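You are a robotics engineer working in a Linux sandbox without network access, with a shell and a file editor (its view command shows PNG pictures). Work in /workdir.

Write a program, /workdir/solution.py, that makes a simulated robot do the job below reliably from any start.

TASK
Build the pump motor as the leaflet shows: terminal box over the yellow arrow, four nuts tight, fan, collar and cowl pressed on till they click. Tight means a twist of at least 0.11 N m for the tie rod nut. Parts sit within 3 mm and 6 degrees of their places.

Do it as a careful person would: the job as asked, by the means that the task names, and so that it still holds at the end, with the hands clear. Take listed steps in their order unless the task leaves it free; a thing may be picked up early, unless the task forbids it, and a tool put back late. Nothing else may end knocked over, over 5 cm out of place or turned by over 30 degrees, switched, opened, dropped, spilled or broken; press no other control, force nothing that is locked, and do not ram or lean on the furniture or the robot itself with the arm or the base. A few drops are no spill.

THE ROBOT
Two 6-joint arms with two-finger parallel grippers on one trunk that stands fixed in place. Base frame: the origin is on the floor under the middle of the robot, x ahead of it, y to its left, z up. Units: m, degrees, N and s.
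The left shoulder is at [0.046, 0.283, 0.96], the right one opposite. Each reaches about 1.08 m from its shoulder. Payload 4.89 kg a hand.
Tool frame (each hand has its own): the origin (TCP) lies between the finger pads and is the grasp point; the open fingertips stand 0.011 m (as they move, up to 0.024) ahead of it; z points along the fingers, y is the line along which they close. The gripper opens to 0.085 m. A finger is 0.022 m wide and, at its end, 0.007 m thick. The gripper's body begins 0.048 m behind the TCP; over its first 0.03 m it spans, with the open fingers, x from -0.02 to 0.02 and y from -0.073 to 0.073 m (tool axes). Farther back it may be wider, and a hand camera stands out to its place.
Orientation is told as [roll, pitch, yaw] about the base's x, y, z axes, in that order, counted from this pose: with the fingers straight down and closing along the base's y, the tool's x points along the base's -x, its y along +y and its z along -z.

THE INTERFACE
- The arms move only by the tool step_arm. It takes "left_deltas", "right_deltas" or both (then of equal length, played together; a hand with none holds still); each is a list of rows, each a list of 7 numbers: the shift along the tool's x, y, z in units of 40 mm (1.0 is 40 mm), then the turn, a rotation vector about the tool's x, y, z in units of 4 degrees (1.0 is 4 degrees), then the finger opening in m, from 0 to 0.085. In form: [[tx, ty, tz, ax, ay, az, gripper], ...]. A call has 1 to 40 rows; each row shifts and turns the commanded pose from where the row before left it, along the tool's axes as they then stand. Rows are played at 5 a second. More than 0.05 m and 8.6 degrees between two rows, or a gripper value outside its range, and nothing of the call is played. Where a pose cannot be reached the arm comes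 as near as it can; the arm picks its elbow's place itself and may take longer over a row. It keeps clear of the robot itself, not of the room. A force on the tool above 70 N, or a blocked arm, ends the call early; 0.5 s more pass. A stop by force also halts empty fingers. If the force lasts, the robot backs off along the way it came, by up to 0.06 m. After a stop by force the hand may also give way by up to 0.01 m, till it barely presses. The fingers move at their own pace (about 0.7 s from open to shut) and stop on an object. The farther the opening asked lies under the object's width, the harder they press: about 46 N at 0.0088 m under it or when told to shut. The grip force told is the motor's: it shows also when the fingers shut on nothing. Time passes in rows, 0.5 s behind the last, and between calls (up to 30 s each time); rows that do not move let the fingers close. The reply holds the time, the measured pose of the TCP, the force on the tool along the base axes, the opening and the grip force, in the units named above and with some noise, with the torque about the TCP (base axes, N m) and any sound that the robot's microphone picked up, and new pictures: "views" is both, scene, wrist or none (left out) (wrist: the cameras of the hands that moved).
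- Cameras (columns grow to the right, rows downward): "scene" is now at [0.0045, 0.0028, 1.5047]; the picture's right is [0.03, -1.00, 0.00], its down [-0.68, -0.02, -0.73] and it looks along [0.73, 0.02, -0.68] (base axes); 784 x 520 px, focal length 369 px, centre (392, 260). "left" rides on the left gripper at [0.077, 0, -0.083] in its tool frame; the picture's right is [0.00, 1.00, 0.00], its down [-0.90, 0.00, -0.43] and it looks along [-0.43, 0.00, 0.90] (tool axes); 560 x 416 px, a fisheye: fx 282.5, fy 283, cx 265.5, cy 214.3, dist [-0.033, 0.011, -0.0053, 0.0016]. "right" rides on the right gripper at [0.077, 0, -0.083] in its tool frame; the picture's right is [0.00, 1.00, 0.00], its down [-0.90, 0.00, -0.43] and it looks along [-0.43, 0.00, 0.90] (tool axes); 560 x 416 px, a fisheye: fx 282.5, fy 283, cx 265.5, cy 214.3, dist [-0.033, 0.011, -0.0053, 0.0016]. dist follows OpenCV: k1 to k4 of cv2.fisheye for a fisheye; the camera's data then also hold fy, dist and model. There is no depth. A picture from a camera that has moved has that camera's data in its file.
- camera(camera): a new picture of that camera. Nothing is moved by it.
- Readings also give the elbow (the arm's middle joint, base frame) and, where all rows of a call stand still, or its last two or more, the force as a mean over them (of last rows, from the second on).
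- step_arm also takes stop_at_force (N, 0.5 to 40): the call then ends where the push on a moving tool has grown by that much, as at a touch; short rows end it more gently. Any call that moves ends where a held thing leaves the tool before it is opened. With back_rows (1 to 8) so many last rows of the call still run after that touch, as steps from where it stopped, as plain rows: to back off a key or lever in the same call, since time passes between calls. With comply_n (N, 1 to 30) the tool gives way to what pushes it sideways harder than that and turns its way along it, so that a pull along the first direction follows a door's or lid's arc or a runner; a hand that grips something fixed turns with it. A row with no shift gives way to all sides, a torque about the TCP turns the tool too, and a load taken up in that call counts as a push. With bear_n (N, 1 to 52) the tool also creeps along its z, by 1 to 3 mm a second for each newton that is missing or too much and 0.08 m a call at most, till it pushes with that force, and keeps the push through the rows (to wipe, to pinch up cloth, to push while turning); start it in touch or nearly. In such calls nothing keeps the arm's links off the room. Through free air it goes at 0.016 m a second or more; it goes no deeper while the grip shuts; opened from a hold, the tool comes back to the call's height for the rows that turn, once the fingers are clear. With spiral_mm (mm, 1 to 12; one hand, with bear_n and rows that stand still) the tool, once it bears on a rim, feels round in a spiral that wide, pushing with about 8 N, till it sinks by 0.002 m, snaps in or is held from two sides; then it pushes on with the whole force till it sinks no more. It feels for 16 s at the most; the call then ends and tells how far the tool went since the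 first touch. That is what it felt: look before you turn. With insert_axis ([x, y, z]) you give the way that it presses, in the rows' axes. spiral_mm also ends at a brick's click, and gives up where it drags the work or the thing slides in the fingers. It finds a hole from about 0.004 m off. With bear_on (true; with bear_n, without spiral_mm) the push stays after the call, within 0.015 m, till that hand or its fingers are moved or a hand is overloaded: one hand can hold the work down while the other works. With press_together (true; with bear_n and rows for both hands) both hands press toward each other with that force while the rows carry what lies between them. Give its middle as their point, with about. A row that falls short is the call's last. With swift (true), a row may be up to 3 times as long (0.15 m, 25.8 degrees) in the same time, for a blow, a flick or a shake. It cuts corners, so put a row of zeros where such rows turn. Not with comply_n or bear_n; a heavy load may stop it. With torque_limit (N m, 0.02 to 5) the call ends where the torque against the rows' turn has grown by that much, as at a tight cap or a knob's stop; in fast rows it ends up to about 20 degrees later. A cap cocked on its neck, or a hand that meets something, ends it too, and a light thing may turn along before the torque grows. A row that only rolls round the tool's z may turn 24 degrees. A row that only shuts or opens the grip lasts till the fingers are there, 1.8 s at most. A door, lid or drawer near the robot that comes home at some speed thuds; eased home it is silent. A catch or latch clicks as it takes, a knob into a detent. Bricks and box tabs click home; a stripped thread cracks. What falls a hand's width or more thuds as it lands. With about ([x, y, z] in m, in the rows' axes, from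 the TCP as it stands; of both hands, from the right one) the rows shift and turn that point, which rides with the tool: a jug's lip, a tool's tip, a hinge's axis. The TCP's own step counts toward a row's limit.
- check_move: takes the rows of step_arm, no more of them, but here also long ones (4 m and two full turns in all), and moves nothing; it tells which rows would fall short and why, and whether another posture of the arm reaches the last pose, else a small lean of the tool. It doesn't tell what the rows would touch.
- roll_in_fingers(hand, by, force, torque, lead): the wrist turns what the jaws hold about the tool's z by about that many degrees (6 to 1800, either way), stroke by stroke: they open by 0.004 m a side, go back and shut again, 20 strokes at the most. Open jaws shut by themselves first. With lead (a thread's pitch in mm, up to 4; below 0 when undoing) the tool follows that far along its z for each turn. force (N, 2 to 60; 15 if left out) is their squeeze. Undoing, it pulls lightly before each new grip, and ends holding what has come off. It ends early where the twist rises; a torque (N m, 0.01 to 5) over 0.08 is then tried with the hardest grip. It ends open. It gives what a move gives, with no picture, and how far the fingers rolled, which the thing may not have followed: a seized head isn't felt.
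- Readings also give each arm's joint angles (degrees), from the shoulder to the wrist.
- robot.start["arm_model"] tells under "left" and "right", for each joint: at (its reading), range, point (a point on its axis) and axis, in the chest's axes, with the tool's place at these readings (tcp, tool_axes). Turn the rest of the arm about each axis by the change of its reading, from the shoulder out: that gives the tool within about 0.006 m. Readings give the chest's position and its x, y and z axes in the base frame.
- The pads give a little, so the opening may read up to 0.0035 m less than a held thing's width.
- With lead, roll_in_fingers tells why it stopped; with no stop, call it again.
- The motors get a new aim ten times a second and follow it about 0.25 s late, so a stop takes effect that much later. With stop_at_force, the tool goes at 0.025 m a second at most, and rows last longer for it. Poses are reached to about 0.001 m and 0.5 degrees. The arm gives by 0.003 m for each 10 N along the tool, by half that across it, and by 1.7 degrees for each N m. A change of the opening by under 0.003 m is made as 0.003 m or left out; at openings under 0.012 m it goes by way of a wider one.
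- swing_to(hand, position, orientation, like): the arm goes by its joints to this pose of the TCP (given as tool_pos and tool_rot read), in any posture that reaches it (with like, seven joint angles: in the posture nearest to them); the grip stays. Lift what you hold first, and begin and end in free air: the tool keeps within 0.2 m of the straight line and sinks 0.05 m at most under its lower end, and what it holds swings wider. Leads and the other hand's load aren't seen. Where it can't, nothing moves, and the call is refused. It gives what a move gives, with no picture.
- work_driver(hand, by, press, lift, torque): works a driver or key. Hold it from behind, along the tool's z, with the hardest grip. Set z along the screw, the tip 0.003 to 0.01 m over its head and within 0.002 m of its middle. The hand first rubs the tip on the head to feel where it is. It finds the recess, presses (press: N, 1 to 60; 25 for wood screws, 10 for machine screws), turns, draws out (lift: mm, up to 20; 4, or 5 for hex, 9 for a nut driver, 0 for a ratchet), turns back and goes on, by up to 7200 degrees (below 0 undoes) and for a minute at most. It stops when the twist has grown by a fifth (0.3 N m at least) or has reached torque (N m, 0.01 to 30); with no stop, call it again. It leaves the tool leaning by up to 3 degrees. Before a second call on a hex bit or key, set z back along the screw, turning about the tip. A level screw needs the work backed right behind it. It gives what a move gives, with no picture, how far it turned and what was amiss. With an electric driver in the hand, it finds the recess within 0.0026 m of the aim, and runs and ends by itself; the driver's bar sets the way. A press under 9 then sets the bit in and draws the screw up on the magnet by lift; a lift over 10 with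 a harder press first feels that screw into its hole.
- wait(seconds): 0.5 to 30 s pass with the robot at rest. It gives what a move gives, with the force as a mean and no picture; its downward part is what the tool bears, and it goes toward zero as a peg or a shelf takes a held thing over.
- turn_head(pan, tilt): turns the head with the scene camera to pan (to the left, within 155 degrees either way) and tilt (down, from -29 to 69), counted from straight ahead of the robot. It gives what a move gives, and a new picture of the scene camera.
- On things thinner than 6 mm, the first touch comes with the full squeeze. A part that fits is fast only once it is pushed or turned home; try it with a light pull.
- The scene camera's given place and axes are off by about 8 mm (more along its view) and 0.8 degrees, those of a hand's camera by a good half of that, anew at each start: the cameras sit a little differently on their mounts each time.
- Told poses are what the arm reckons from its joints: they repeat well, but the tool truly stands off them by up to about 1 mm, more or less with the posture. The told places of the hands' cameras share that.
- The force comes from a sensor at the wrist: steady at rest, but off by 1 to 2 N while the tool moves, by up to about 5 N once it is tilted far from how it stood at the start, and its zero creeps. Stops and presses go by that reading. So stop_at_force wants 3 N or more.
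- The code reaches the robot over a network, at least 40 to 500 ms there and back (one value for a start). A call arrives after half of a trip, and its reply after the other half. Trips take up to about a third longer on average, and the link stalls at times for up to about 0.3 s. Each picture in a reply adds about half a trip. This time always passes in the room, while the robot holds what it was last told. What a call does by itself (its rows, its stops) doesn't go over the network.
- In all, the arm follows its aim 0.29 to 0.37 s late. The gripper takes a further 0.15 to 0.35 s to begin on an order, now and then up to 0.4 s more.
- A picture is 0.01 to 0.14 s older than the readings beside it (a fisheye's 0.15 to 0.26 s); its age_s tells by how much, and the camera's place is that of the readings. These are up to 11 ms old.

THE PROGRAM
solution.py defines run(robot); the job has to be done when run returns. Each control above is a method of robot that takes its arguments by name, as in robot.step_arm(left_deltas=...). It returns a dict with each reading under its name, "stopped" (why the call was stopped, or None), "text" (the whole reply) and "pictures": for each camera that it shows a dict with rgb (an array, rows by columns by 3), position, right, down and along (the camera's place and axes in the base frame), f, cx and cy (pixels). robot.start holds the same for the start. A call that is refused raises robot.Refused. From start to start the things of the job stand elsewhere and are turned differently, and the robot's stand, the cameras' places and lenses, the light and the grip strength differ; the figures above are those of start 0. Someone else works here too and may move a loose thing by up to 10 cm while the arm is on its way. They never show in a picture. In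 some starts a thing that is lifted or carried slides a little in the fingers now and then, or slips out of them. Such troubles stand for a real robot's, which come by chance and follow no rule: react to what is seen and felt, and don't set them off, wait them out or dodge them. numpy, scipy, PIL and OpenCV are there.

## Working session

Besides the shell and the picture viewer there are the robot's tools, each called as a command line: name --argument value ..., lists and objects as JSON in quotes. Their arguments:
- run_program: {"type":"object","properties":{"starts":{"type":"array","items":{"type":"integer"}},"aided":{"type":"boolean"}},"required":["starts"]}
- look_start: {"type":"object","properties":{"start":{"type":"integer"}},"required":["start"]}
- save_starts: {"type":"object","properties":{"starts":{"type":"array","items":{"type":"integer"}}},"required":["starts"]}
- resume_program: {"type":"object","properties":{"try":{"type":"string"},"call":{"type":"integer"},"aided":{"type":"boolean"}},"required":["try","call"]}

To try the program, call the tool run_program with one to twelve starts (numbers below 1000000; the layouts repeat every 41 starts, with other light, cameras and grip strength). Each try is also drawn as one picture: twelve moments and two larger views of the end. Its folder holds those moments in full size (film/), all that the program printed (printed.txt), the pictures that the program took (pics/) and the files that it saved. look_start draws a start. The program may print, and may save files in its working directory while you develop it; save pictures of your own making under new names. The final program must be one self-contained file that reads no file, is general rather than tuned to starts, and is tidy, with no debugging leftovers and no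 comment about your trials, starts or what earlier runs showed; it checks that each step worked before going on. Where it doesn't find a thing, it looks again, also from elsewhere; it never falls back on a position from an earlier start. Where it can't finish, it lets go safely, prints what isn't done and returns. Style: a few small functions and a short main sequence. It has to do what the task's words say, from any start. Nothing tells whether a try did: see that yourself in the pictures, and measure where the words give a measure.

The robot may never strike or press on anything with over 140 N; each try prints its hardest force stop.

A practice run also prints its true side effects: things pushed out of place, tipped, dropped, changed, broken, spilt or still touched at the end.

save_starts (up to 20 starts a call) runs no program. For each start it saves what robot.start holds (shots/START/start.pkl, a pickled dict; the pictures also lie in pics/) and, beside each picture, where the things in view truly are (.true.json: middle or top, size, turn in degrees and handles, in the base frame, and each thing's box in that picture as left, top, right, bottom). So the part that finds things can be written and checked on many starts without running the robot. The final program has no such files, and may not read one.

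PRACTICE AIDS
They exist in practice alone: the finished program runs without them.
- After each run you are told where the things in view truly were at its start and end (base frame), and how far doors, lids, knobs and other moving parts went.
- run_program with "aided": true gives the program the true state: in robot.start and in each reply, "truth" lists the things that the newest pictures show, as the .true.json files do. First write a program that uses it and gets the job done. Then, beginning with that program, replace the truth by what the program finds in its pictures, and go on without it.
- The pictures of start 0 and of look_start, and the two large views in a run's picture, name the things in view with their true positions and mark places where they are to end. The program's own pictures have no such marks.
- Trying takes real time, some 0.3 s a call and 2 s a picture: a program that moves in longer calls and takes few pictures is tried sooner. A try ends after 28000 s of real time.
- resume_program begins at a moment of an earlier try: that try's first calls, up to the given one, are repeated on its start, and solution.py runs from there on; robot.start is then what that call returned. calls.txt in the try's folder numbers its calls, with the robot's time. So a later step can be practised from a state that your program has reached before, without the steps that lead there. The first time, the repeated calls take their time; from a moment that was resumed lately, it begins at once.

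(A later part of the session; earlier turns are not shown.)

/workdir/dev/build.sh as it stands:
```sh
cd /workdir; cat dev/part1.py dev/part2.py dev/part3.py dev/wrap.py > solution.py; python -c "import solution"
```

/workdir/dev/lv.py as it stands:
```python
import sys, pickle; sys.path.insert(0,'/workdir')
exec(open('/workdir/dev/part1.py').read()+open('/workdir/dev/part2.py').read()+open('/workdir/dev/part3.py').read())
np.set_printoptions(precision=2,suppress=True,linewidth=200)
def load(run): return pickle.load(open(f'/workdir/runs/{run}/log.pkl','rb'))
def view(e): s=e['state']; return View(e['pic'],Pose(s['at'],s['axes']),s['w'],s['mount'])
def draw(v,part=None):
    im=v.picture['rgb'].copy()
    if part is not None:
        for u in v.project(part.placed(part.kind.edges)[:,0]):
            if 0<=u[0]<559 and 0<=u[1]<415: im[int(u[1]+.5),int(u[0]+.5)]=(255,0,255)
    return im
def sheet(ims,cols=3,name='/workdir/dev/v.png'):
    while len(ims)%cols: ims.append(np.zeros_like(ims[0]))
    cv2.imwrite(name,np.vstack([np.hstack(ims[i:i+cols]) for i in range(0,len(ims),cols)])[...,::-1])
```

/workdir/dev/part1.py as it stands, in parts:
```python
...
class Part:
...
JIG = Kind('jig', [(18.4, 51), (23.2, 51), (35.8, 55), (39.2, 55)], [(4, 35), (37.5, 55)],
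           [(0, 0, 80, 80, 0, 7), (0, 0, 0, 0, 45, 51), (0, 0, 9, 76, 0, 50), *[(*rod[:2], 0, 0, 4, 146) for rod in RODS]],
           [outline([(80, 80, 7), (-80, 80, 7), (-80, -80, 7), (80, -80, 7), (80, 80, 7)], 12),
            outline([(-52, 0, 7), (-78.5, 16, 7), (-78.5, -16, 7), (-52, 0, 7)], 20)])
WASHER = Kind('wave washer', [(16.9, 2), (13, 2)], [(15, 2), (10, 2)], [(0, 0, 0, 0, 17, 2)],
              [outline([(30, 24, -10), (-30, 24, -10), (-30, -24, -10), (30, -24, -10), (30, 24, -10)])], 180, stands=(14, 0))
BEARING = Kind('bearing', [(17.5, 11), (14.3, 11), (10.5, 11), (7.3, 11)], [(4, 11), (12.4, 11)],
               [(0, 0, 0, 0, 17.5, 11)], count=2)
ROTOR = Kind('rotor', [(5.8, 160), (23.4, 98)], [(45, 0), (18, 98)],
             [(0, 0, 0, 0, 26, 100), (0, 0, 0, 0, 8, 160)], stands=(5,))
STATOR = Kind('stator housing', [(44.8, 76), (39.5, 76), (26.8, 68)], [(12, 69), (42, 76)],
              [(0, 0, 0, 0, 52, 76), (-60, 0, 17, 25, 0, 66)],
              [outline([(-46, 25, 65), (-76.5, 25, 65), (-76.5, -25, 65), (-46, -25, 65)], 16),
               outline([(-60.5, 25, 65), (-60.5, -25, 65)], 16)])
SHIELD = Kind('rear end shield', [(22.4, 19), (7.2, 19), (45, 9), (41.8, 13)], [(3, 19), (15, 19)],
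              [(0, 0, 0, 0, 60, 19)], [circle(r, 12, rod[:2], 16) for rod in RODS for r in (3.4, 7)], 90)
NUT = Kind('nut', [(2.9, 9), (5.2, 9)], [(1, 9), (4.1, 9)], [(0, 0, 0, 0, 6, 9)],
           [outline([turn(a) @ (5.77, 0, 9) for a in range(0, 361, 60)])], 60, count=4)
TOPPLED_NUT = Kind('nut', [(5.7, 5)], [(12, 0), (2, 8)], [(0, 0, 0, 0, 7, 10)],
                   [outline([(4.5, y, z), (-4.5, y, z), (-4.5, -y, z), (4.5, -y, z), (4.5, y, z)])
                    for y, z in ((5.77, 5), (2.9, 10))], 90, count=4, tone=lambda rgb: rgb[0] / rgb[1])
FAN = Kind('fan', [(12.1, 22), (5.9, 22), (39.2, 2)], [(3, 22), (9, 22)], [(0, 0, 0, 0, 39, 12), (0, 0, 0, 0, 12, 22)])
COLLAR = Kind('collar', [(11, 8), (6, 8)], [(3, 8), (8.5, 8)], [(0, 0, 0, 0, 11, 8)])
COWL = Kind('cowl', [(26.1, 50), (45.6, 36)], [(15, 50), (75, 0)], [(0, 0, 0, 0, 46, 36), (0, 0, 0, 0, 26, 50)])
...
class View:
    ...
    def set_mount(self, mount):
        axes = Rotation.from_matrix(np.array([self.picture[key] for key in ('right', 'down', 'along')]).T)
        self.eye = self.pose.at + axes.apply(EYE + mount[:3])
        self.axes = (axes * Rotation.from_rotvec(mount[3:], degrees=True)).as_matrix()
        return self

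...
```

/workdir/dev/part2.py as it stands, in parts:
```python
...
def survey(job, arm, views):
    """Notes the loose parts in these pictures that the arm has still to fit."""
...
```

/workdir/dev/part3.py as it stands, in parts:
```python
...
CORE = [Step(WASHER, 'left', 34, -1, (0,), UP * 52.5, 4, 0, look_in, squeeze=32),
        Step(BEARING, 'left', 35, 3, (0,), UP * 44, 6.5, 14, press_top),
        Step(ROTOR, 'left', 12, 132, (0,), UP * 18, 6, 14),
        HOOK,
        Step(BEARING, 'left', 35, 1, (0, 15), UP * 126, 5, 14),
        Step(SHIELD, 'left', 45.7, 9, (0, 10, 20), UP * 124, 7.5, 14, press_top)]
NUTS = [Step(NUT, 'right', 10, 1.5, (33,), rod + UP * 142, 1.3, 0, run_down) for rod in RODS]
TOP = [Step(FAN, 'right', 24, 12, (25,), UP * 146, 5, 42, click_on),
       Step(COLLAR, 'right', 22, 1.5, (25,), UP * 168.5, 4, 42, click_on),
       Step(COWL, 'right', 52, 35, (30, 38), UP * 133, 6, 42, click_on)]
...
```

```bash
cd /workdir/dev; echo "def note(*a,**k): pass" >> lv.py; time python t9.py 050_start36 050_start33 050_start28 050_start14 045_start13 045_start18 046_start17
```

```text
050_start28 252 stator housing [[0.4, -0.1, -1.0], [1.1, 0.2, -2.0], [0.4, -0.1, -0.9]]
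wave washer 60 [-0.19  0.04 -0.39] [0.28 0.42 0.28] 0
bearing 39 [-0.43 -0.1  -0.53] [0.52 0.53 0.23] 0
rotor 12 [-1.11 -0.47 -0.44] [0.34 0.21 0.19] 0
stator housing 18 [-0.49 -0.43 -0.66] [0.66 0.38 0.47] 0
rear end shield 21 [-0.26 -0.16 -0.18] [0.27 0.21 0.23] 0
nut 42 [-0.78 -0.49  0.02] [0.44 0.32 0.19] 0
fan 12 [-0.68  0.22  0.23] [0.2  0.12 0.26] 0
collar 12 [-0.27 -0.08 -0.07] [0.24 0.47 0.1 ] 0
cowl 12 [-2.06 -0.01 -0.12] [0.33 0.23 0.06] 0
real	1m20.201s
user	1m19.329s
sys	0m0.399s
```

```bash
cd /workdir/dev; cat > t10.py <<'E'
# regression of survey on logged tours
from lv import *
NAMES = {'wave washer':WASHER,'orange-sealed bearing':BEARING,'motor rotor':ROTOR,'rear end shield':SHIELD,'upright stator housing':STATOR,'tie rod nut':NUT,'cooling fan':FAN,'fan collar':COLLAR,'fan cowl':COWL}
class O: pass
for run in sys.argv[1:]:
    L=load(run)
    for side in ('right','left'):
        es=[e for e in L if e['side']==side]
        st=next(e['state'] for e in es if e['state']['jig'] is not None)
        vs=[view(e).set_mount(st['mount']) for e in es[:4]]
        arm=O(); arm.side=side; arm.sign=1 if side=='left' else -1; arm.jig=Part(JIG,*st['jig'])
        job=O(); job.todo=CORE+NUTS+TOP; job.fixed=[arm.jig]
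        survey(job,arm,vs)
        T={(o['name'],tuple(o['centre'])):o for e in es[:4] for o in e['truth'] if o['name'] in NAMES}
        bad=[]
        for p in arm.parts:
            d=min([np.linalg.norm(np.array(o['centre'][:2])*1000-p.foot[:2]) for o in T.values() if NAMES[o['name']] is p.kind] or [999])
            if d>(15 if p.kind is STATOR else 4): bad.append((p.kind.name,p.kind is TOPPLED_NUT,p.foot.round()))
        print(run,side,len(arm.parts),bad,flush=True)
E
(python t10.py 050_start36 050_start33 050_start28 050_start14 045_start13 045_start18 046_start17 > a.txt &  python t10.py 039_start15 039_start21 039_start5 039_start7 038_start10 038_start11 038_start8 038_start9 > b.txt; wait); cat a.txt b.txt
```

```text
050_start36 right 8 []
050_start36 left 5 []
050_start33 right 8 []
050_start33 left 5 []
050_start28 right 8 []
050_start28 left 5 []
050_start14 right 8 []
050_start14 left 5 []
039_start15 right 8 []
039_start15 left 5 []
039_start21 right 8 []
039_start21 left 5 []
039_start5 right 8 []
039_start5 left 5 []
039_start7 right 8 []
039_start7 left 5 []
038_start10 right 8 []
038_start10 left 5 []
038_start11 right 8 []
038_start11 left 5 []
038_start8 right 8 []
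038_start8 left 5 []
038_start9 right 8 []
038_start9 left 5 []Traceback (most recent call last):
  File "/workdir/dev/t10.py", line 9, in <module>
    st=next(e['state'] for e in es if e['state']['jig'] is not None)
StopIteration
```

```bash
cd /workdir; grep -n "unhidden\|along = " dev/part*.py; sh dev/build.sh; tail -3 solution.py; grep -c INJECT solution.py; tail -3 runs/045_start13/notes.txt | cut -c1-160
```

```text
dev/part1.py:162:        along = np.linalg.norm(du * way[:, :1] + dv * way[:, 1:], axis=-1)
dev/part2.py:256:            unhidden = [view for view in views if room(np.linspace(view.eye, part.top - 3 * UP, 200), others) > 0]
dev/part2.py:257:            if abs(part.foot[2] - foot[2]) < 10 and any(recognised(view, part) for view in unhidden):
dev/part3.py:103:    along = [replace(part, foot=part.foot + ray * rise) for rise in np.arange(-4, 4.1, 0.5)]
    try: _run(spy)
    except Exception: spy.say(_tb.format_exc()); raise
    finally: _pickle.dump(spy.log, open('log.pkl', 'wb'))
0
356 734 lowered wave w true (751 317 740) d (-99.4 277.6 -51.6) y-87 t0 togo (0.3 0.0 -0.4) w32.4 F(1 -1 -0)
362 741 washer [-2.  0.  0.] 0.44   w42.3 F(1 -1 -1)
366 747 washer [2. 0. 0.] 0.53   w42.3 F(1 -1 -1)
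```

run_program --starts '[36,19,22,23]' --aided true

```text
start 36: the program ran to its end; ended at 1469 s after 825 calls; force stops 0; side effects: none; picture: runs/051_start36/film.png
truly, at the start (base frame, m): wave washer middle [0.73, 0.37, 0.755], turned -90.0 degrees; orange-sealed bearing middle [0.801, 0.263, 0.745], turned -106.0 degrees; orange-sealed bearing middle [0.724, 0.249, 0.745], turned -81.0 degrees; motor rotor middle [0.87, 0.24, 0.825], turned -90.0 degrees; upright stator housing middle [0.872, -0.09, 0.778], turned -108.0 degrees; rear end shield middle [0.838, 0.375, 0.749], turned -99.0 degrees; tie rod nut middle [0.756, 0.001, 0.745], turned -119.0 degrees; tie rod nut middle [0.703, -0.137, 0.745], turned -102.0 degrees; tie rod nut middle [0.815, -0.222, 0.745], turned -58.0 degrees; tie rod nut middle [0.618, -0.223, 0.745], turned -54.0 degrees; cooling fan middle [0.904, -0.309, 0.751], turned -96.0 degrees; fan collar middle [0.85, -0.236, 0.744], turned -93.0 degrees; fan cowl middle [1.029, -0.302, 0.765], turned -75.0 degrees; nut driver middle [0.648, -0.05, 0.755], turned -82.0 degrees
truly, at the end (base frame, m): upright stator housing middle [0.838, 0.04, 0.83], turned -90.0 degrees; rear end shield middle [0.85, 0.04, 0.873], turned -90.0 degrees; tie rod nut middle [0.811, 0.079, 0.881], turned -101.0 degrees; fan cowl middle [0.85, 0.04, 0.898], turned -51.0 degrees; nut driver middle [0.648, -0.05, 0.755], turned -82.0 degrees
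Done: the motor is built.

start 19: the program ran to its end; ended at 1762 s after 895 calls; force stops 0; side effects: none; picture: runs/051_start19/film.png
truly, at the start (base frame, m): wave washer middle [0.73, 0.37, 0.755], turned -90.0 degrees; orange-sealed bearing middle [0.68, 0.184, 0.745], turned -112.0 degrees; orange-sealed bearing middle [0.683, 0.26, 0.745], turned -112.0 degrees; motor rotor middle [0.87, 0.24, 0.825], turned -90.0 degrees; upright stator housing middle [0.988, -0.15, 0.778], turned -76.0 degrees; rear end shield middle [0.881, 0.357, 0.749], turned -61.0 degrees; tie rod nut middle [0.661, -0.131, 0.745], turned -88.0 degrees; tie rod nut middle [0.75, -0.184, 0.745], turned -54.0 degrees; cooling fan middle [0.857, -0.32, 0.751], turned -101.0 degrees; fan collar middle [0.715, -0.255, 0.744], turned -57.0 degrees; fan cowl middle [1.006, -0.297, 0.765], turned -96.0 degrees
truly, at the end (base frame, m): upright stator housing middle [0.838, 0.04, 0.83], turned -91.0 degrees; rear end shield middle [0.849, 0.04, 0.873], turned -90.0 degrees; tie rod nut middle [0.889, 0.001, 0.881], turned -106.0 degrees; tie rod nut middle [0.811, 0.079, 0.881], turned -39.0 degrees; fan cowl middle [0.849, 0.04, 0.898], turned -44.0 degrees
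Looking again: the bearing slipped out.
Looking again: the rear end shield slipped out.
Looking again: the cowl slipped out.
Done: the motor is built.

start 22: the program ran to its end; ended at 1559 s after 838 calls; force stops 0; side effects: none; picture: runs/051_start22/film.png
truly, at the start (base frame, m): wave washer middle [0.73, 0.37, 0.755], turned -90.0 degrees; orange-sealed bearing middle [0.755, 0.212, 0.745], turned -78.0 degrees; orange-sealed bearing middle [0.626, 0.192, 0.745], turned -64.0 degrees; motor rotor middle [0.87, 0.24, 0.825], turned -90.0 degrees; upright stator housing middle [0.965, -0.149, 0.778], turned -84.0 degrees; rear end shield middle [0.95, 0.361, 0.749], turned -98.0 degrees; cooling fan middle [0.875, -0.348, 0.751], turned -125.0 degrees; fan collar middle [0.818, -0.223, 0.744], turned -72.0 degrees; fan cowl middle [1.013, -0.309, 0.765], turned -67.0 degrees; nut driver middle [0.714, 0.054, 0.755], turned -93.0 degrees
truly, at the end (base frame, m): upright stator housing middle [0.839, 0.04, 0.83], turned -90.0 degrees; rear end shield middle [0.85, 0.04, 0.873], turned -91.0 degrees; tie rod nut middle [0.811, 0.079, 0.881], turned -163.0 degrees; fan cowl middle [0.85, 0.04, 0.898], turned -44.0 degrees; nut driver middle [0.714, 0.054, 0.755], turned -93.0 degrees
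Done: the motor is built.

start 23: the program ran to its end; ended at 1592 s after 889 calls; force stops 0; side effects: none; picture: runs/051_start23/film.png
truly, at the start (base frame, m): wave washer middle [0.73, 0.37, 0.755], turned -90.0 degrees; orange-sealed bearing middle [0.784, 0.285, 0.745], turned -78.0 degrees; orange-sealed bearing middle [0.801, 0.195, 0.745], turned -105.0 degrees; motor rotor middle [0.87, 0.24, 0.825], turned -90.0 degrees; upright stator housing middle [0.845, -0.206, 0.778], turned -109.0 degrees; rear end shield middle [1.008, 0.28, 0.749], turned -73.0 degrees; tie rod nut middle [0.632, -0.18, 0.745], turned -53.0 degrees; cooling fan middle [0.887, -0.345, 0.751], turned -65.0 degrees; fan collar middle [0.637, -0.291, 0.744], turned -73.0 degrees; fan cowl middle [1.02, -0.175, 0.765], turned -118.0 degrees; nut driver middle [0.676, 0.047, 0.755], turned -72.0 degrees
truly, at the end (base frame, m): upright stator housing middle [0.838, 0.04, 0.83], turned -90.0 degrees; rear end shield middle [0.85, 0.04, 0.873], turned -91.0 degrees; tie rod nut middle [0.811, 0.079, 0.881], turned -101.0 degrees; fan cowl middle [0.85, 0.04, 0.898], turned -102.0 degrees; nut driver middle [0.676, 0.047, 0.755], turned -72.0 degrees
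Done: the motor is built.
```

```bash
cd /workdir; for s in 36 19 22 23; do echo == $s; grep "twist\|stroke\|STOP\|SLIP\|miss\|seen\|touch\|pressed\|SHORT" runs/051_start$s/notes.txt | cut -c1-230; done
```

```text
== 36
126 219 pressed bearin true (851 40 784) d (1.5 0.4 -9.6) y-66 t0 togo (-0.2 -0.1 1.0) w14.3 F(0 0 0)
242 426 pressed rear e true (850 40 864) d (-0.4 1.0 -11.7) y-90 t0 togo (0.2 -0.5 0.2) w21.3 F(0 0 4)
243 427   STOP stopped in row 3 (left hand): the held thing left the tool; the commanded pose is now the measured one
284 553 stroke [888.3  78.  876.8] true (889 79 876) d (0.7 1.0 -0.8) y31 t0   w9.9 F(0 0 1)
332 684 stroke [811.2   0.9 876.8] true (811 1 876) d (-0.2 0.1 -0.8) y90 t0   w9.9 F(0 -2 1)
374 807 stroke [8.880e+02 7.000e-01 8.768e+02] true (889 1 876) d (1.0 0.3 -0.8) y87 t0   w9.9 F(-1 -0 2)
422 938 stroke [811.1  78.5 876.8] true (811 79 876) d (-0.1 0.5 -0.8) y34 t0   w9.9 F(1 -1 2)
450 973 twist 0.01 yaw -34 true (811 79 876) d (-77.3 1.0 -0.6) y34 t0 9.9 -1 -1 -1 -1 -1 -1 -1 -1 -1 -1 -1 F[2.0, 5.0, 1.0]  w17.9 F(-2 0 1)
452 975   SHORT [('right hand out of reach, approached as far as the arm can', 'row 2 (row 2: joint 3 at its end (1 is at the shoulder); short by 0.02 m and 0.0 degrees)')]
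481 1010 twist 0.17 yaw 4 true (811 79 876) d (-77.3 1.0 -0.4) y34 t0 9.9 -1 -1 -1 -1 -1 -1 -1 -1 -1 -1 -1 -1 4 4 9 F[-3.0, 1.0, 5.0]  w18.5 F(-1 0 2)
508 1041 twist 0.11 yaw -36 true (811 79 876) d (-0.2 78.1 -0.6) y34 t0 9.9 -1 -1 -1 -1 -1 -1 -1 -1 -1 -1 -1 F[-1.0, -1.0, 4.0]  w17.9 F(-1 -0 1)
537 1077 twist 0.24 yaw 14 true (811 79 876) d (-0.2 78.1 -0.4) y34 t0 9.9 -1 -1 -1 -1 -1 -1 -1 -1 -1 -1 4 4 9 F[4.0, 1.0, 1.0]  w18.5 F(-0 1 1)
573 1119 twist 0.02 yaw -33 true (811 79 876) d (-77.0 78.3 -0.5) y34 t0 9.9 -1 -1 -1 -1 -1 -1 -1 -1 -1 -1 -1 -1 -1 -1 -1 -1 -1 -1 -1 -1 F[3.0, 1.0, 2.0]  w17.9 F(-1 1 -0)
596 1149 twist 0.15 yaw 53 true (811 79 876) d (-77.0 78.3 -0.4) y34 t0 9.9 -1 -1 -1 4 4 4 12 F[5.0, 2.0, 1.0]  w17.7 F(1 1 1)
623 1180 twist 0.01 yaw -32 true (811 79 876) d (-0.1 0.5 -0.6) y-32 t0 9.9 -1 -1 -1 -1 -1 -1 -1 -1 -1 -1 -1 F[-1.0, -1.0, 1.0]  w17.9 F(-1 -0 1)
652 1215 twist 0.21 yaw 18 true (811 79 876) d (-0.1 0.5 -0.4) y-101 t0 9.9 -1 -1 -1 -1 -1 -1 -1 -1 -1 -1 4 4 9 F[4.0, 1.0, 1.0]  w18.5 F(0 0 1)
670 1240 twist 0.19 yaw 61 true (811 79 876) d (-77.3 1.0 -0.3) y-101 t0 9.9 4 9 F[4.0, -1.0, 0.0]  w17.7 F(2 0 -0)
689 1265 twist 0.14 yaw 65 true (811 79 876) d (-0.2 78.1 -0.4) y-101 t0 10.4 4 9 12 F[2.0, -0.0, 0.0]  w17.9 F(1 0 1)
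707 1287 twist 0.12 yaw 50 true (811 79 876) d (-77.0 78.3 -0.3) y-101 t0 10.4 9 12 F[6.0, -0.0, 1.0]  w17.9 F(1 0 1)
723 1305 twist 0.15 yaw 47 true (811 79 876) d (-77.0 78.3 -0.3) y-101 t0 10.4 9 12 F[4.0, -1.0, 0.0]  w17.9 F(1 1 0)
741 1328 twist 0.17 yaw 75 true (811 79 876) d (-0.1 0.5 -0.4) y-101 t0 9.9 4 9 F[3.0, 1.0, 1.0]  w17.7 F(1 1 1)
== 19
99 191   STOP stopped in row 5 (left hand): the held thing left the tool; the commanded pose is now the measured one
99 191 SLIP bearin true (683 260 740) d (0.1 0.1 -19.8) y-111 t0  w0.0 F(-0 0 -2)
152 295 pressed bearin true (850 40 784) d (-0.4 1.2 -9.1) y-91 t0 togo (0.2 -0.2 -0.1) w13.7 F(-1 1 -0)
242 476   STOP stopped in row 9 (left hand): the held thing left the tool; the commanded pose is now the measured one
242 476 SLIP rear e true (880 357 740) d (-0.9 1.3 -158.5) y-56 t0  w21.6 F(-1 0 -0)
294 571   STOP stopped in row 5 (left hand): the held thing left the tool; the commanded pose is now the measured one
295 573 pressed rear e true (850 39 864) d (0.0 0.3 -11.9) y-90 t0 togo (0.1 -0.3 -0.4) w23.6 F(-0 0 -0)
336 709 stroke [888.4  78.5 876.5] true (889 79 876) d (0.6 0.5 -0.5) y31 t0   w10.1 F(-0 -1 1)
378 841 stroke [810.4   1.1 876.5] true (811 1 876) d (0.6 -0.1 -0.5) y89 t0   w10.1 F(1 -1 4)
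389 861 seen [798.5 -86.4 739.5] lean [0 0] [0.91, 0.68]   w22.0 F(-1 -2 2)
420 972 stroke [8.888e+02 8.000e-01 8.765e+02] true (889 1 876) d (0.2 0.2 -0.5) y27 t0   w10.1 F(0 0 1)
462 1101 stroke [811.   78.5 876.5] true (811 79 876) d (0.0 0.5 -0.5) y93 t0   w10.1 F(-3 1 2)
499 1152 twist 0.02 yaw -28 true (811 79 876) d (-77.4 0.5 -0.2) y94 t0 10.1 1 1 1 1 1 1 1 1 1 1 1 1 1 1 1 1 1 1 1 1 F[1.0, 0.0, 5.0]  w18.0 F(0 -2 1)
521 1186 twist 0.21 yaw 64 true (811 79 876) d (-77.4 0.5 -0.1) y94 t0 10.1 1 1 1 4 4 8 F[-1.0, -2.0, 4.0]  w18.4 F(-1 -1 1)
557 1233 twist 0.10 yaw -30 true (811 1 876) d (0.6 -0.1 -0.2) y-29 t0 10.1 1 1 1 1 1 1 1 1 1 1 1 1 1 1 1 1 1 1 1 1 F[-0.0, 1.0, 1.0]  w18.0 F(0 -2 1)
577 1265 twist 0.18 yaw 74 true (811 1 876) d (0.6 -0.1 -0.1) y-43 t0 10.1 4 4 4 8 F[4.0, -2.0, -1.0]  w17.6 F(-1 -1 0)
613 1311 twist 0.08 yaw -33 true (889 1 876) d (0.2 0.2 -0.2) y-92 t0 10.1 1 1 1 1 1 1 1 1 1 1 1 1 1 1 1 1 1 1 1 1 F[1.0, 1.0, 1.0]  w18.0 F(0 -2 1)
633 1342 twist 0.19 yaw 71 true (889 1 876) d (0.2 0.2 -0.1) y-105 t0 10.1 1 4 4 8 F[-4.0, -4.0, 4.0]  w18.4 F(-1 -1 0)
660 1379 twist 0.02 yaw -32 true (811 79 876) d (0.0 0.5 -0.4) y28 t0 10.1 1 1 1 1 1 1 1 1 1 1 1 F[-2.0, 2.0, 1.0]  w18.0 F(0 -2 1)
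689 1419 twist 0.16 yaw 18 true (811 79 876) d (0.0 0.5 -0.1) y-38 t0 10.1 1 1 1 1 1 1 1 1 1 1 4 4 8 F[1.0, 1.0, 2.0]  w17.6 F(0 -2 2)
707 1447 twist 0.16 yaw 61 true (811 79 876) d (-77.4 0.5 -0.1) y-38 t0 10.1 4 8 F[1.0, 2.0, 1.0]  w17.6 F(-0 -1 1)
725 1474 twist 0.14 yaw 71 true (811 1 876) d (0.6 -0.1 -0.1) y-44 t0 10.4 8 12 F[3.0, 1.0, 0.0]  w17.6 F(-0 -1 1)
743 1502 twist 0.15 yaw 68 true (889 1 876) d (0.2 0.2 -0.1) y-106 t0 10.4 8 12 F[-0.0, -1.0, 1.0]  w17.6 F(-1 -1 0)
761 1528 twist 0.13 yaw 75 true (811 79 876) d (0.0 0.5 -0.1) y-39 t0 10.4 8 12 F[-0.0, -1.0, 0.0]  w17.6 F(-1 -1 0)
777 1549 twist 0.13 yaw 72 true (811 79 876) d (0.0 0.5 -0.1) y-39 t0 10.4 8 12 F[-1.0, -0.0, 1.0]  w18.0 F(-1 -1 1)
850 1681   STOP stopped in row 5 (right hand): the held thing left the tool; the commanded pose is now the measured one
850 1681 SLIP cowl true (1007 -299 740) d (3.1 -1.5 -18.2) y-97 t0  w39.6 F(-0 -2 1)
== 22
126 233 pressed bearin true (851 40 784) d (0.7 0.3 -10.1) y-61 t0 togo (-0.3 -0.7 0.2) w11.6 F(0 0 1)
262 459 pressed rear e true (851 39 864) d (7.2 -1.2 -11.6) y-90 t0 togo (0.3 -0.3 0.1) w25.1 F(0 0 1)
303 592 stroke [889.5  78.5 876.2] true (889 79 876) d (-0.5 0.5 -0.2) y31 t0   w9.9 F(-3 0 -0)
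314 610 miss (array([ 708., -113.,  740.]), -1, 33)   w22.1 F(2 -1 -1)
367 755 stroke [8.118e+02 8.000e-01 8.762e+02] true (811 1 876) d (-0.8 0.2 -0.2) y89 t0   w9.9 F(1 -2 2)
409 882 stroke [8.897e+02 6.000e-01 8.762e+02] true (889 1 876) d (-0.7 0.4 -0.2) y-33 t0   w9.9 F(1 1 -1)
457 1018 stroke [812.   78.5 876.2] true (811 79 876) d (-1.0 0.5 -0.2) y-26 t0   w9.9 F(2 0 1)
494 1066 twist 0.03 yaw -28 true (811 79 876) d (-78.5 0.5 0.1) y-26 t0 9.9 -1 -1 -1 -1 -1 -1 -1 -1 -1 -1 -1 -1 -1 -1 -1 -1 -1 -1 -1 -1 F[1.0, -1.0, -1.0]  w18.2 F(0 -2 -1)
516 1098 twist 0.22 yaw 64 true (811 79 876) d (-78.5 0.5 0.2) y-26 t0 9.9 -1 -1 -1 6 6 9 F[3.0, 1.0, -1.0]  w18.2 F(2 0 -2)
543 1132 twist 0.01 yaw -36 true (811 79 876) d (-0.8 78.2 -0.0) y-26 t0 9.9 -1 -1 -1 -1 -1 -1 -1 -1 -1 -1 -1 F[-0.0, -2.0, 0.0]  w18.2 F(-0 -2 -0)
572 1169 twist 0.19 yaw 14 true (811 79 876) d (-0.8 78.2 0.2) y-26 t0 9.9 -1 -1 -1 -1 -1 -1 -1 -1 -1 -1 6 6 9 F[4.0, -1.0, -1.0]  w18.5 F(2 -1 -2)
599 1204 twist 0.00 yaw -39 true (811 79 876) d (-78.7 78.4 -0.0) y-26 t0 9.9 -1 -1 -1 -1 -1 -1 -1 -1 -1 -1 -1 F[0.0, 3.0, -1.0]  w18.2 F(-0 -2 -1)
628 1242 twist 0.24 yaw 11 true (811 79 876) d (-78.7 78.4 0.2) y-26 t0 9.9 -1 -1 -1 -1 -1 -1 -1 -1 -1 -1 6 6 9 F[2.0, 2.0, -1.0]  w18.5 F(2 -1 -2)
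655 1276 twist 0.05 yaw -32 true (811 79 876) d (-1.0 0.5 -0.0) y-93 t0 9.9 -1 -1 -1 -1 -1 -1 -1 -1 -1 -1 -1 F[1.0, 2.0, -1.0]  w18.2 F(0 -1 -1)
684 1314 twist 0.26 yaw 18 true (811 79 876) d (-1.0 0.5 0.2) y-162 t0 9.9 -1 -1 -1 -1 -1 -1 -1 -1 -1 -1 6 6 9 F[3.0, 3.0, -1.0]  w18.5 F(2 -1 -1)
702 1339 twist 0.23 yaw 61 true (811 79 876) d (-78.5 0.5 0.3) y-162 t0 9.9 6 9 F[2.0, 1.0, -1.0]  w18.5 F(2 1 -1)
720 1363 twist 0.15 yaw 71 true (811 79 876) d (-0.8 78.2 0.2) y-162 t0 9.9 6 9 F[3.0, -0.0, -1.0]  w17.5 F(2 0 -1)
738 1387 twist 0.18 yaw 68 true (811 79 876) d (-78.7 78.4 0.2) y-162 t0 9.9 6 9 F[-1.0, 1.0, -2.0]  w17.5 F(2 -0 -1)
756 1412 twist 0.18 yaw 75 true (811 79 876) d (-1.0 0.5 0.2) y-163 t0 9.9 6 9 F[2.0, 3.0, -1.0]  w18.5 F(2 0 -1)
== 23
154 272 pressed bearin true (851 40 784) d (1.6 0.2 -9.4) y-71 t0 togo (-0.5 0.6 0.1) w14.3 F(-0 0 2)
189 330 miss (array([ 857., -211.,  739.]), -20, 18)   w53.2 F(1 1 1)
324 536   STOP stopped in row 5 (left hand): the held thing left the tool; the commanded pose is now the measured one
325 537 pressed rear e true (850 39 864) d (11.2 -0.0 -11.6) y-90 t0 togo (-0.4 -0.1 0.1) w24.8 F(0 0 1)
372 675 stroke [889.9  78.2 876.7] true (889 79 876) d (-0.9 0.8 -0.7) y31 t0   w10.1 F(1 2 3)
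414 799 stroke [811.8   0.9 876.7] true (811 1 876) d (-0.8 0.1 -0.7) y89 t0   w10.1 F(3 1 2)
456 925 stroke [8.895e+02 6.000e-01 8.767e+02] true (889 1 876) d (-0.5 0.4 -0.7) y87 t0   w10.1 F(-1 -0 3)
504 1061 stroke [812.   78.5 876.7] true (811 79 876) d (-1.0 0.5 -0.7) y34 t0   w10.1 F(-0 -0 2)
532 1097 twist 0.05 yaw -35 true (811 79 876) d (-78.9 0.8 -0.5) y34 t0 10.1 1 1 1 1 1 1 1 1 1 1 1 F[1.0, 4.0, 1.0]  w17.8 F(1 2 1)
534 1099   SHORT [('right hand out of reach, approached as far as the arm can', 'row 2 (row 2: joint 3 at its end (1 is at the shoulder); short by 0.02 m and 0.0 degrees)')]
564 1138 twist 0.24 yaw -2 true (811 79 876) d (-78.9 0.8 -0.3) y34 t0 10.1 1 1 1 1 1 1 1 1 1 1 1 1 5 5 5 9 F[4.0, 2.0, 1.0]  w18.5 F(1 1 1)
600 1181 twist 0.08 yaw -30 true (811 1 876) d (-0.8 0.1 -0.4) y-29 t0 10.1 1 1 1 1 1 1 1 1 1 1 1 1 1 1 1 1 1 1 1 1 F[1.0, -2.0, 1.0]  w17.8 F(1 1 2)
620 1212 twist 0.26 yaw 74 true (811 1 876) d (-0.8 0.1 -0.3) y-46 t0 10.1 5 5 5 9 F[-2.0, 4.0, -2.0]  w17.8 F(-0 1 2)
656 1254 twist 0.07 yaw -33 true (811 1 876) d (-78.5 0.4 -0.4) y-46 t0 10.1 1 1 1 1 1 1 1 1 1 1 1 1 1 1 1 1 1 1 1 1 F[0.0, 1.0, 1.0]  w17.8 F(0 1 1)
676 1281 twist 0.22 yaw 71 true (811 1 876) d (-78.5 0.4 -0.3) y-46 t0 10.1 1 5 5 9 F[-0.0, 2.0, 0.0]  w18.5 F(-0 1 0)
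703 1314 twist 0.01 yaw -32 true (811 79 876) d (-1.0 0.5 -0.5) y-32 t0 10.1 1 1 1 1 1 1 1 1 1 1 1 F[1.0, 1.0, 1.0]  w17.8 F(1 1 1)
732 1351 twist 0.22 yaw 18 true (811 79 876) d (-1.0 0.5 -0.3) y-100 t0 10.1 1 1 1 1 1 1 1 1 1 1 5 5 9 F[2.0, 2.0, 1.0]  w18.5 F(-1 2 1)
749 1373 twist 0.20 yaw 60 true (811 79 876) d (-78.9 0.8 -0.2) y-100 t0 10.1 9 F[-1.0, 5.0, 1.0]  w18.5 F(-1 1 1)
767 1397 twist 0.18 yaw 71 true (811 1 876) d (-0.8 0.1 -0.3) y-47 t0 10.1 5 9 F[-1.0, 1.0, 1.0]  w18.5 F(-0 1 -0)
785 1420 twist 0.23 yaw 68 true (811 1 876) d (-78.5 0.4 -0.3) y-47 t0 10.1 5 9 F[2.0, 2.0, 2.0]  w18.5 F(-1 1 1)
803 1443 twist 0.30 yaw 75 true (811 79 876) d (-1.0 0.5 -0.3) y-101 t0 10.1 5 9 F[-0.0, 5.0, 0.0]  w18.5 F(-1 2 0)
```

View /workdir/runs/051_start19/film.png

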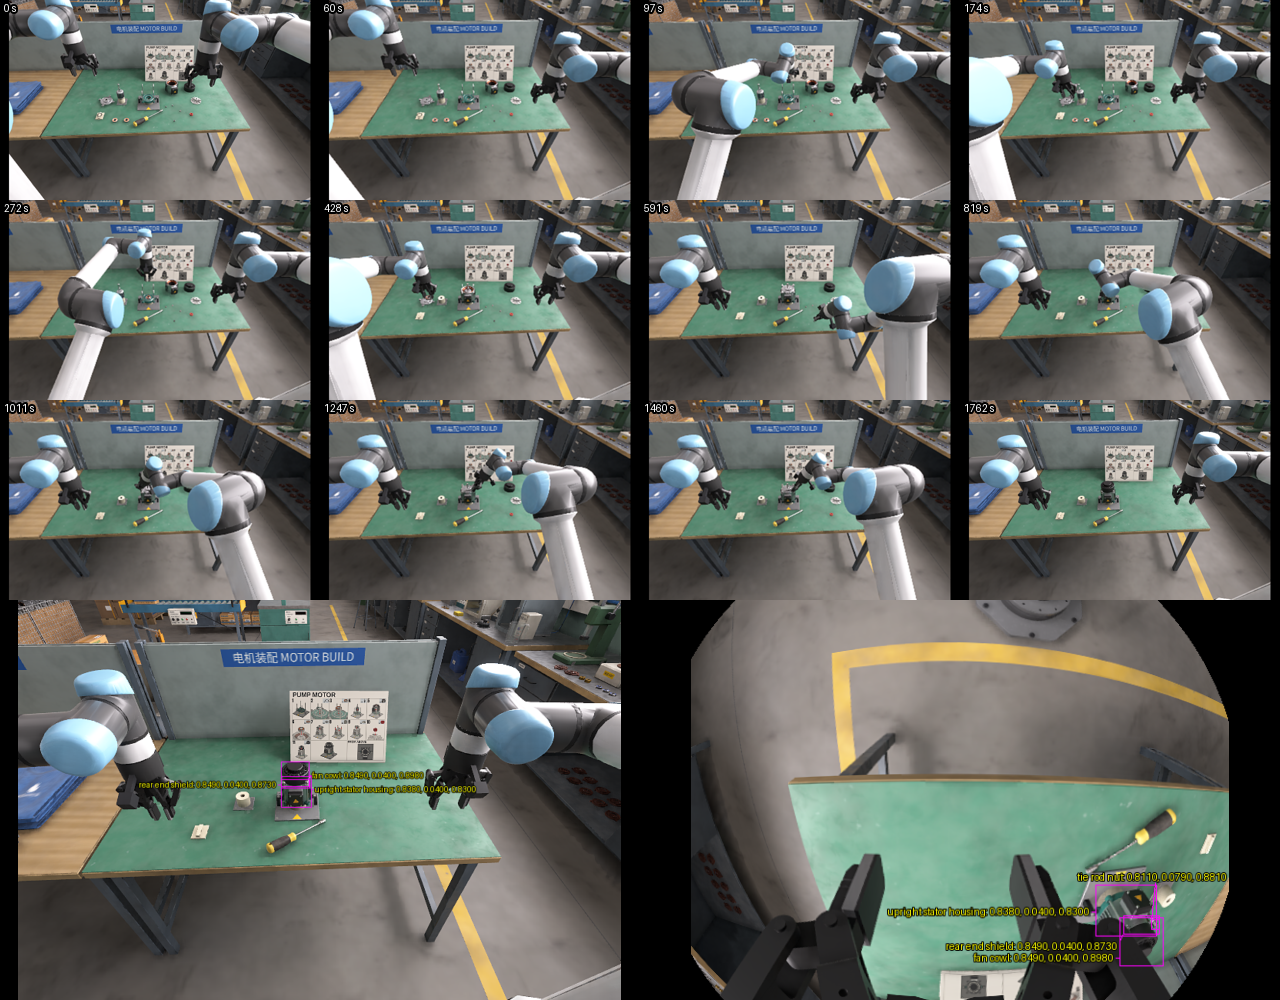

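```bash
cd /workdir; cat dev/mkresume.py; sed -n 428,438p runs/050_start36/calls.txt | cut -c1-160; ls runs/051_start36 runs/051_start36/pics | head -30; du -sh runs; df -h /workdir | tail -1
```

```text
"""python mkresume.py RUN CALL NDONE BODYFILE : dev solution that takes the arms' state from a log"""
import sys, pickle, subprocess, numpy as np
run, call, ndone, body = sys.argv[1], int(sys.argv[2]), int(sys.argv[3]), open(sys.argv[4]).read()
L = pickle.load(open(f'/workdir/runs/{run}/log.pkl', 'rb'))
st = {}
for e in L:
    if e['n'] <= call and e['state']['jig']: st[e['side']] = (e['state']['mount'].tolist(), e['state']['jig'][0].tolist(), float(e['state']['jig'][1]))
subprocess.run('sh /workdir/dev/build.sh', shell=True)
open('/workdir/solution.py', 'a').write(f'''
def restore(job, side):
    for sd, (mount_, foot, yaw) in {st!r}.items():
        a = job.arms[sd]; a.mount = np.array(mount_); a.jig = Part(JIG, np.array(foot), yaw); a.opening = a.width if a.width > 2 else 0
    job.arm = a = job.arms[side]
    job.fixed = [a.jig] + [Part(s.kind, a.jig.foot + turn(a.jig.yaw) @ s.seat, a.jig.yaw) for s in job.todo[:{ndone}]]
    job.todo = job.todo[{ndone}:]
    return a
''' + body)
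428 738.2 s step_arm
429 739.4 s step_arm
430 742.1 s step_arm
431 744.3 s step_arm
432 746.3 s step_arm
433 747.9 s step_arm
434 748.0 s check_move
435 749.4 s step_arm
436 750.7 s step_arm
437 752.7 s step_arm
438 753.6 s step_arm
runs/051_start36:
calls.txt
film
film.png
log.pkl
notes.txt
pics
printed.txt
solution.py

runs/051_start36/pics:
000_left.json
000_left.png
000_right.json
000_right.png
000_scene.json
000_scene.png
004_right.json
004_right.png
008_right.json
008_right.png
011_right.json
011_right.png
015_right.json
015_right.png
019_right.json
019_right.png
022_right.json
022_right.png
026_right.json
4.2G	runs
/dev/vda        252G  6.0G   76G   8% /
```

```bash
cd /workdir; for d in runs/0[345]*; do w=$(grep -h "gripped tilt 33 nut\|lowered nut" $d/notes.txt 2>/dev/null | grep -o " w[0-9.]*" | sort | uniq -c | tr -s ' ' | tr '\n' ' '); [ -n "$w" ] && echo "$(basename $d) $w"; done; grep -h twist runs/04*/notes.txt runs/03*/notes.txt | cut -c1-200 | sed 's/true.*t[0-9]* //' | head -50
```

```text
030_start1  3 w 
030_start4  8 w 
032_start1  6 w9.9 
032_start4  8 w10.0 
037_start3  5 w10.1 
037_start6  8 w9.9 
038_start10  8 w10.1 
038_start11  16 w10.0 
038_start2  10 w10.0 
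038_start8  40 w10.0 
038_start9  10 w10.1 
039_start15  10 w10.0 
039_start21  14 w10.0 
039_start5  10 w9.9 
039_start7  8 w10.1 
041_start7  4 w10.1 
050_start14  13 w10.1 
050_start28  1 w10.3  12 w9.9 
050_start36  27 w9.9 
051_start19  8 w10.1 
051_start22  10 w9.9 
051_start23  12 w10.1 
051_start36  12 w9.9 
203 1419 twist 0.00 yaw -34 10.1 1 1 1 1 1 1 1 1 1 1 1 F[2.0, 1.0, 1.0]  w17.6 F(1 -3 1)
233 1453 twist 0.00 yaw -10 10.1 1 1 1 1 1 1 1 1 1 1 1 1 4 4 4 -100 F[1.0, -2.0, 1.0]  w17.9 F(1 -2 1)
257 1480 twist 0.22 yaw -4 11.2 12 15 15 12 9 4 1 4 4 9 F[1.0, 3.0, 0.0]  w18.5 F(1 -2 0)
284 1512 twist 0.01 yaw -36 10.1 1 1 1 1 1 1 1 1 1 1 1 F[-2.0, 0.0, 1.0]  w17.9 F(1 -3 1)
312 1544 twist 0.21 yaw 5 10.1 1 1 1 1 1 1 1 1 1 1 4 4 4 9 F[-4.0, -5.0, -0.0]  w18.5 F(1 -3 -0)
339 1574 twist 0.01 yaw -39 10.1 1 1 1 1 1 1 1 1 1 1 1 F[1.0, -2.0, 1.0]  w17.9 F(1 -3 1)
367 1608 twist 0.25 yaw 2 10.1 1 1 1 1 1 1 1 1 1 1 4 4 4 9 F[-4.0, -4.0, 0.0]  w17.9 F(1 -3 0)
394 1637 twist 0.03 yaw -32 10.1 1 1 1 1 1 1 1 1 1 1 1 F[2.0, 1.0, 2.0]  w17.9 F(1 -3 1)
422 1670 twist 0.04 yaw 3 10.1 1 1 1 1 1 1 1 1 1 1 4 4 4 -100 F[0.0, -3.0, 3.0]  w17.9 F(1 -2 1)
446 1697 twist 0.22 yaw 9 11.2 12 15 15 12 12 4 1 4 4 9 F[-5.0, -4.0, 2.0]  w17.9 F(1 -2 1)
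464 1720 twist 0.22 yaw 49 10.4 9 12 F[-0.0, 2.0, -1.0]  w17.6 F(1 -1 0)
482 1741 twist 0.15 yaw 59 10.4 9 12 F[1.0, -1.0, -0.0]  w17.6 F(1 -1 -0)
500 1762 twist 0.04 yaw 50 10.4 9 -100 F[-1.0, -2.0, 3.0]  w17.9 F(1 -1 -0)
523 1786 twist 0.24 yaw 2 11.2 15 15 15 12 9 4 1 4 9 F[3.0, -3.0, 1.0]  w18.5 F(1 -3 1)
542 1810 twist 0.00 yaw 51 10.9 12 12 -100 F[-0.0, -2.0, 3.0]  w17.9 F(1 -1 0)
564 1833 twist 0.23 yaw 9 11.5 15 12 12 9 4 1 4 9 F[-2.0, -2.0, 2.0]  w17.9 F(1 -2 1)
530 1086 twist -0.01 10.0 0.02/10.0 -0.01/10.0 -0.01/10.0 -0.04/10.0 -0.09/10.0 -0.15/10.0 -0.12/10.0 -0.14/10.0 -0.12/10.0 -0.15/10.0   w 18.0 F [0.3, 1.4, 2.1]
555 1118 twist -0.01 10.0 -0.05/10.0 -0.02/10.0 -0.03/10.0 -0.07/10.0 -0.04/10.0 -0.08/10.0 -0.10/10.0 -0.10/10.0 -0.10/10.0 -0.14/10.0   w 18.0 F [0.3, 1.2, 1.8]
580 1151 twist -0.01 10.0 0.01/10.0 -0.03/10.0 -0.06/10.0 -0.05/10.0 -0.11/10.0 -0.10/10.0 -0.12/10.0 -0.10/10.0 -0.09/10.0 -0.17/10.0   w 18.0 F [0.5, 1.5, 2.0]
605 1183 twist -0.01 10.0 -0.02/10.0 -0.01/10.0 -0.04/10.0 0.03/10.0 -0.05/10.0 0.00/10.0 0.02/10.4 0.01/10.4 -0.17/0.0 -0.19/0.0   w 18.0 F [0.3, 1.6, 2.2]
620 1205 twist 0.05 11.6   w 18.0 F [0.0, 0.7, 1.7]
634 1223 twist 0.09 11.2   w 18.0 F [0.1, 0.7, 1.9]
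648 1243 twist 0.04 11.2   w 18.0 F [0.4, 0.5, 2.0]
672 1274 twist -0.02 0.0 -0.00/0.0 -0.07/0.0 -0.05/0.0 -0.06/0.0 -0.08/0.0 -0.11/0.0 -0.12/0.0 -0.13/0.0 -0.15/0.0 -0.14/0.0   w 18.0 F [-0.2, 1.0, 2.2]
687 1295 twist 0.02 11.6   w 18.0 F [0.3, 0.7, 2.0]
701 1313 twist 0.02 11.6   w 18.0 F [0.4, 0.8, 2.1]
715 1332 twist 0.01 11.6   w 18.0 F [0.4, 0.8, 2.2]
729 1351 twist 0.03 11.6   w 18.0 F [0.6, 0.7, 1.9]
467 995 twist 0.00  0/-1 1/-1 2/-1 1/-1 -2/-1 -3/-1 -7/-1 -9/-1 -7/-1 -6/-1 -9/-1 F[2.0, 1.0, 1.0]  w18.1 F(-1 0 -1)
502 1041 twist -0.02  3/-1 4/-1 5/-1 10/-1 13/-1 11/-1 16/-1 16/-1 16/-1 15/-1 20/-1 19/-1 21/-1 19/-1 15/-1 12/-1 9/-1 9/-1 8/-1 10/-1 F[4.0, 7.0, -0.0]  w1
525 1074 twist 0.02  3/-1 12/-1 14/-1 12/-1 21/-1 19/-1 23/-1 26/-1 F[-4.0, -3.0, -5.0]  w18.1 F(-2 -2 -1)
548 1103 twist 0.16  6/-1 10/-1 12/-1 14/-1 18/4 18/4 18/4 16/8 F[-3.0, 1.0, -8.0]  w18.3 F(-1 -0 -1)
564 1125 twist 0.15  26/8 F[-7.0, -5.0, 0.0]  w18.1 F(-2 -2 -1)
592 1159 twist 0.03  0/-100 5/-100 8/-100 7/-100 7/-100 10/-100 7/-100 8/-100 4/-100 0/-100 0/-100 -2/-100 -2/-100 F[-7.0, 1.0, 10.0]  w18.1 F(-0 1 -1)
612 1190 twist 0.01  8/16 11/12 2/8 -1/4 25/-1 F[-5.0, -3.0, -5.0]  w18.1 F(-1 -3 -1)
628 1210 twist 0.16  25/4 F[-4.0, 0.0, -4.0]  w18.1 F(-2 -3 -1)
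644 1231 twist 0.15  26/8 F[-2.0, 1.0, -9.0]  w18.3 F(-1 -2 -1)
660 1252 twist 0.13  28/8 F[2.0, 3.0, -5.0]  w17.6 F(-2 -2 -1)
651 1332 twist -0.01  1/0 1/0 -4/0 -1/0 0/0 -2/0 -1/0 -8/0 -11/0 -12/0 -13/0 -16/0 -15/0 -21/0 -24/0 -23/0 -25/0 -27/0 -26/0 -28/0 F[3.0, -1.0, 2.0]  w18.0 F
686 1378 twist -0.03  8/0 6/0 1/0 5/0 3/0 2/0 1/0 0/0 -5/0 -1/0 -8/0 -9/0 -13/0 -12/0 -12/0 -16/0 -20/0 -18/0 -19/0 -19/0 F[-1.0, -2.0, 2.0]  w18.0 F(0 1 2)
708 1408 twist 0.13  11/0 12/0 12/0 17/4 18/4 22/4 17/8 F[2.0, 1.0, 2.0]  w18.4 F(0 -0 1)
727 1433 twist 0.07  17/8 19/12 16/12 4/16 F[3.0, 2.0, 2.0]  w18.0 F(1 1 2)
749 1463 twist 0.13  11/16 5/12 -8/12 -8/4 -3/0 15/4 23/8 F[5.0, 3.0, 2.0]  w18.4 F(0 0 2)
765 1484 twist 0.14  24/8 F[5.0, 4.0, 2.0]  w18.4 F(1 0 2)
783 1507 twist 0.14  19/12 16/12 10/16 F[8.0, 4.0, 2.0]  w18.0 F(0 1 2)
805 1536 twist 0.18  6/16 5/12 -9/12 -23/4 -7/0 16/4 18/8 F[2.0, 1.0, 2.0]  w18.4 F(0 0 2)
844 1586 twist 0.00  3/0 0/0 3/0 0/0 4/0 0/0 -2/0 -3/0 -4/0 -7/0 -10/0 -9/0 -12/0 -13/0 -20/0 -17/0 -19/0 -21/0 -21/0 -22/0 F[0.0, 2.0, 2.0]  w18.0 F(0 1 2)
879 1631 twist 0.10  8/0 5/0 3/0 2/0 4/0 7/0 1/0 0/0 2/0 -3/0 -5/0 -5/0 -6/0 -9/0 -11/0 -11/0 -8/0 -6/0 -11/0 -10/0 F[1.0, 2.0, 5.0]  w18.0 F(0 1 2)
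897 1657 twist 0.17  22/4 21/4 28/4 F[-4.0, 1.0, 1.0]  w18.0 F(0 -0 1)
936 1707 twist 0.01  0/0 2/0 1/0 1/0 -1/0 -1/0 -2/0 -6/0 -6/0 -8/0 -11/0 -14/0 -15/0 -18/0 -15/0 -22/0 -21/0 -26/0 -24/0 -27/0 F[3.0, -1.0, 2.0]  w18.0 F(1 1 
```

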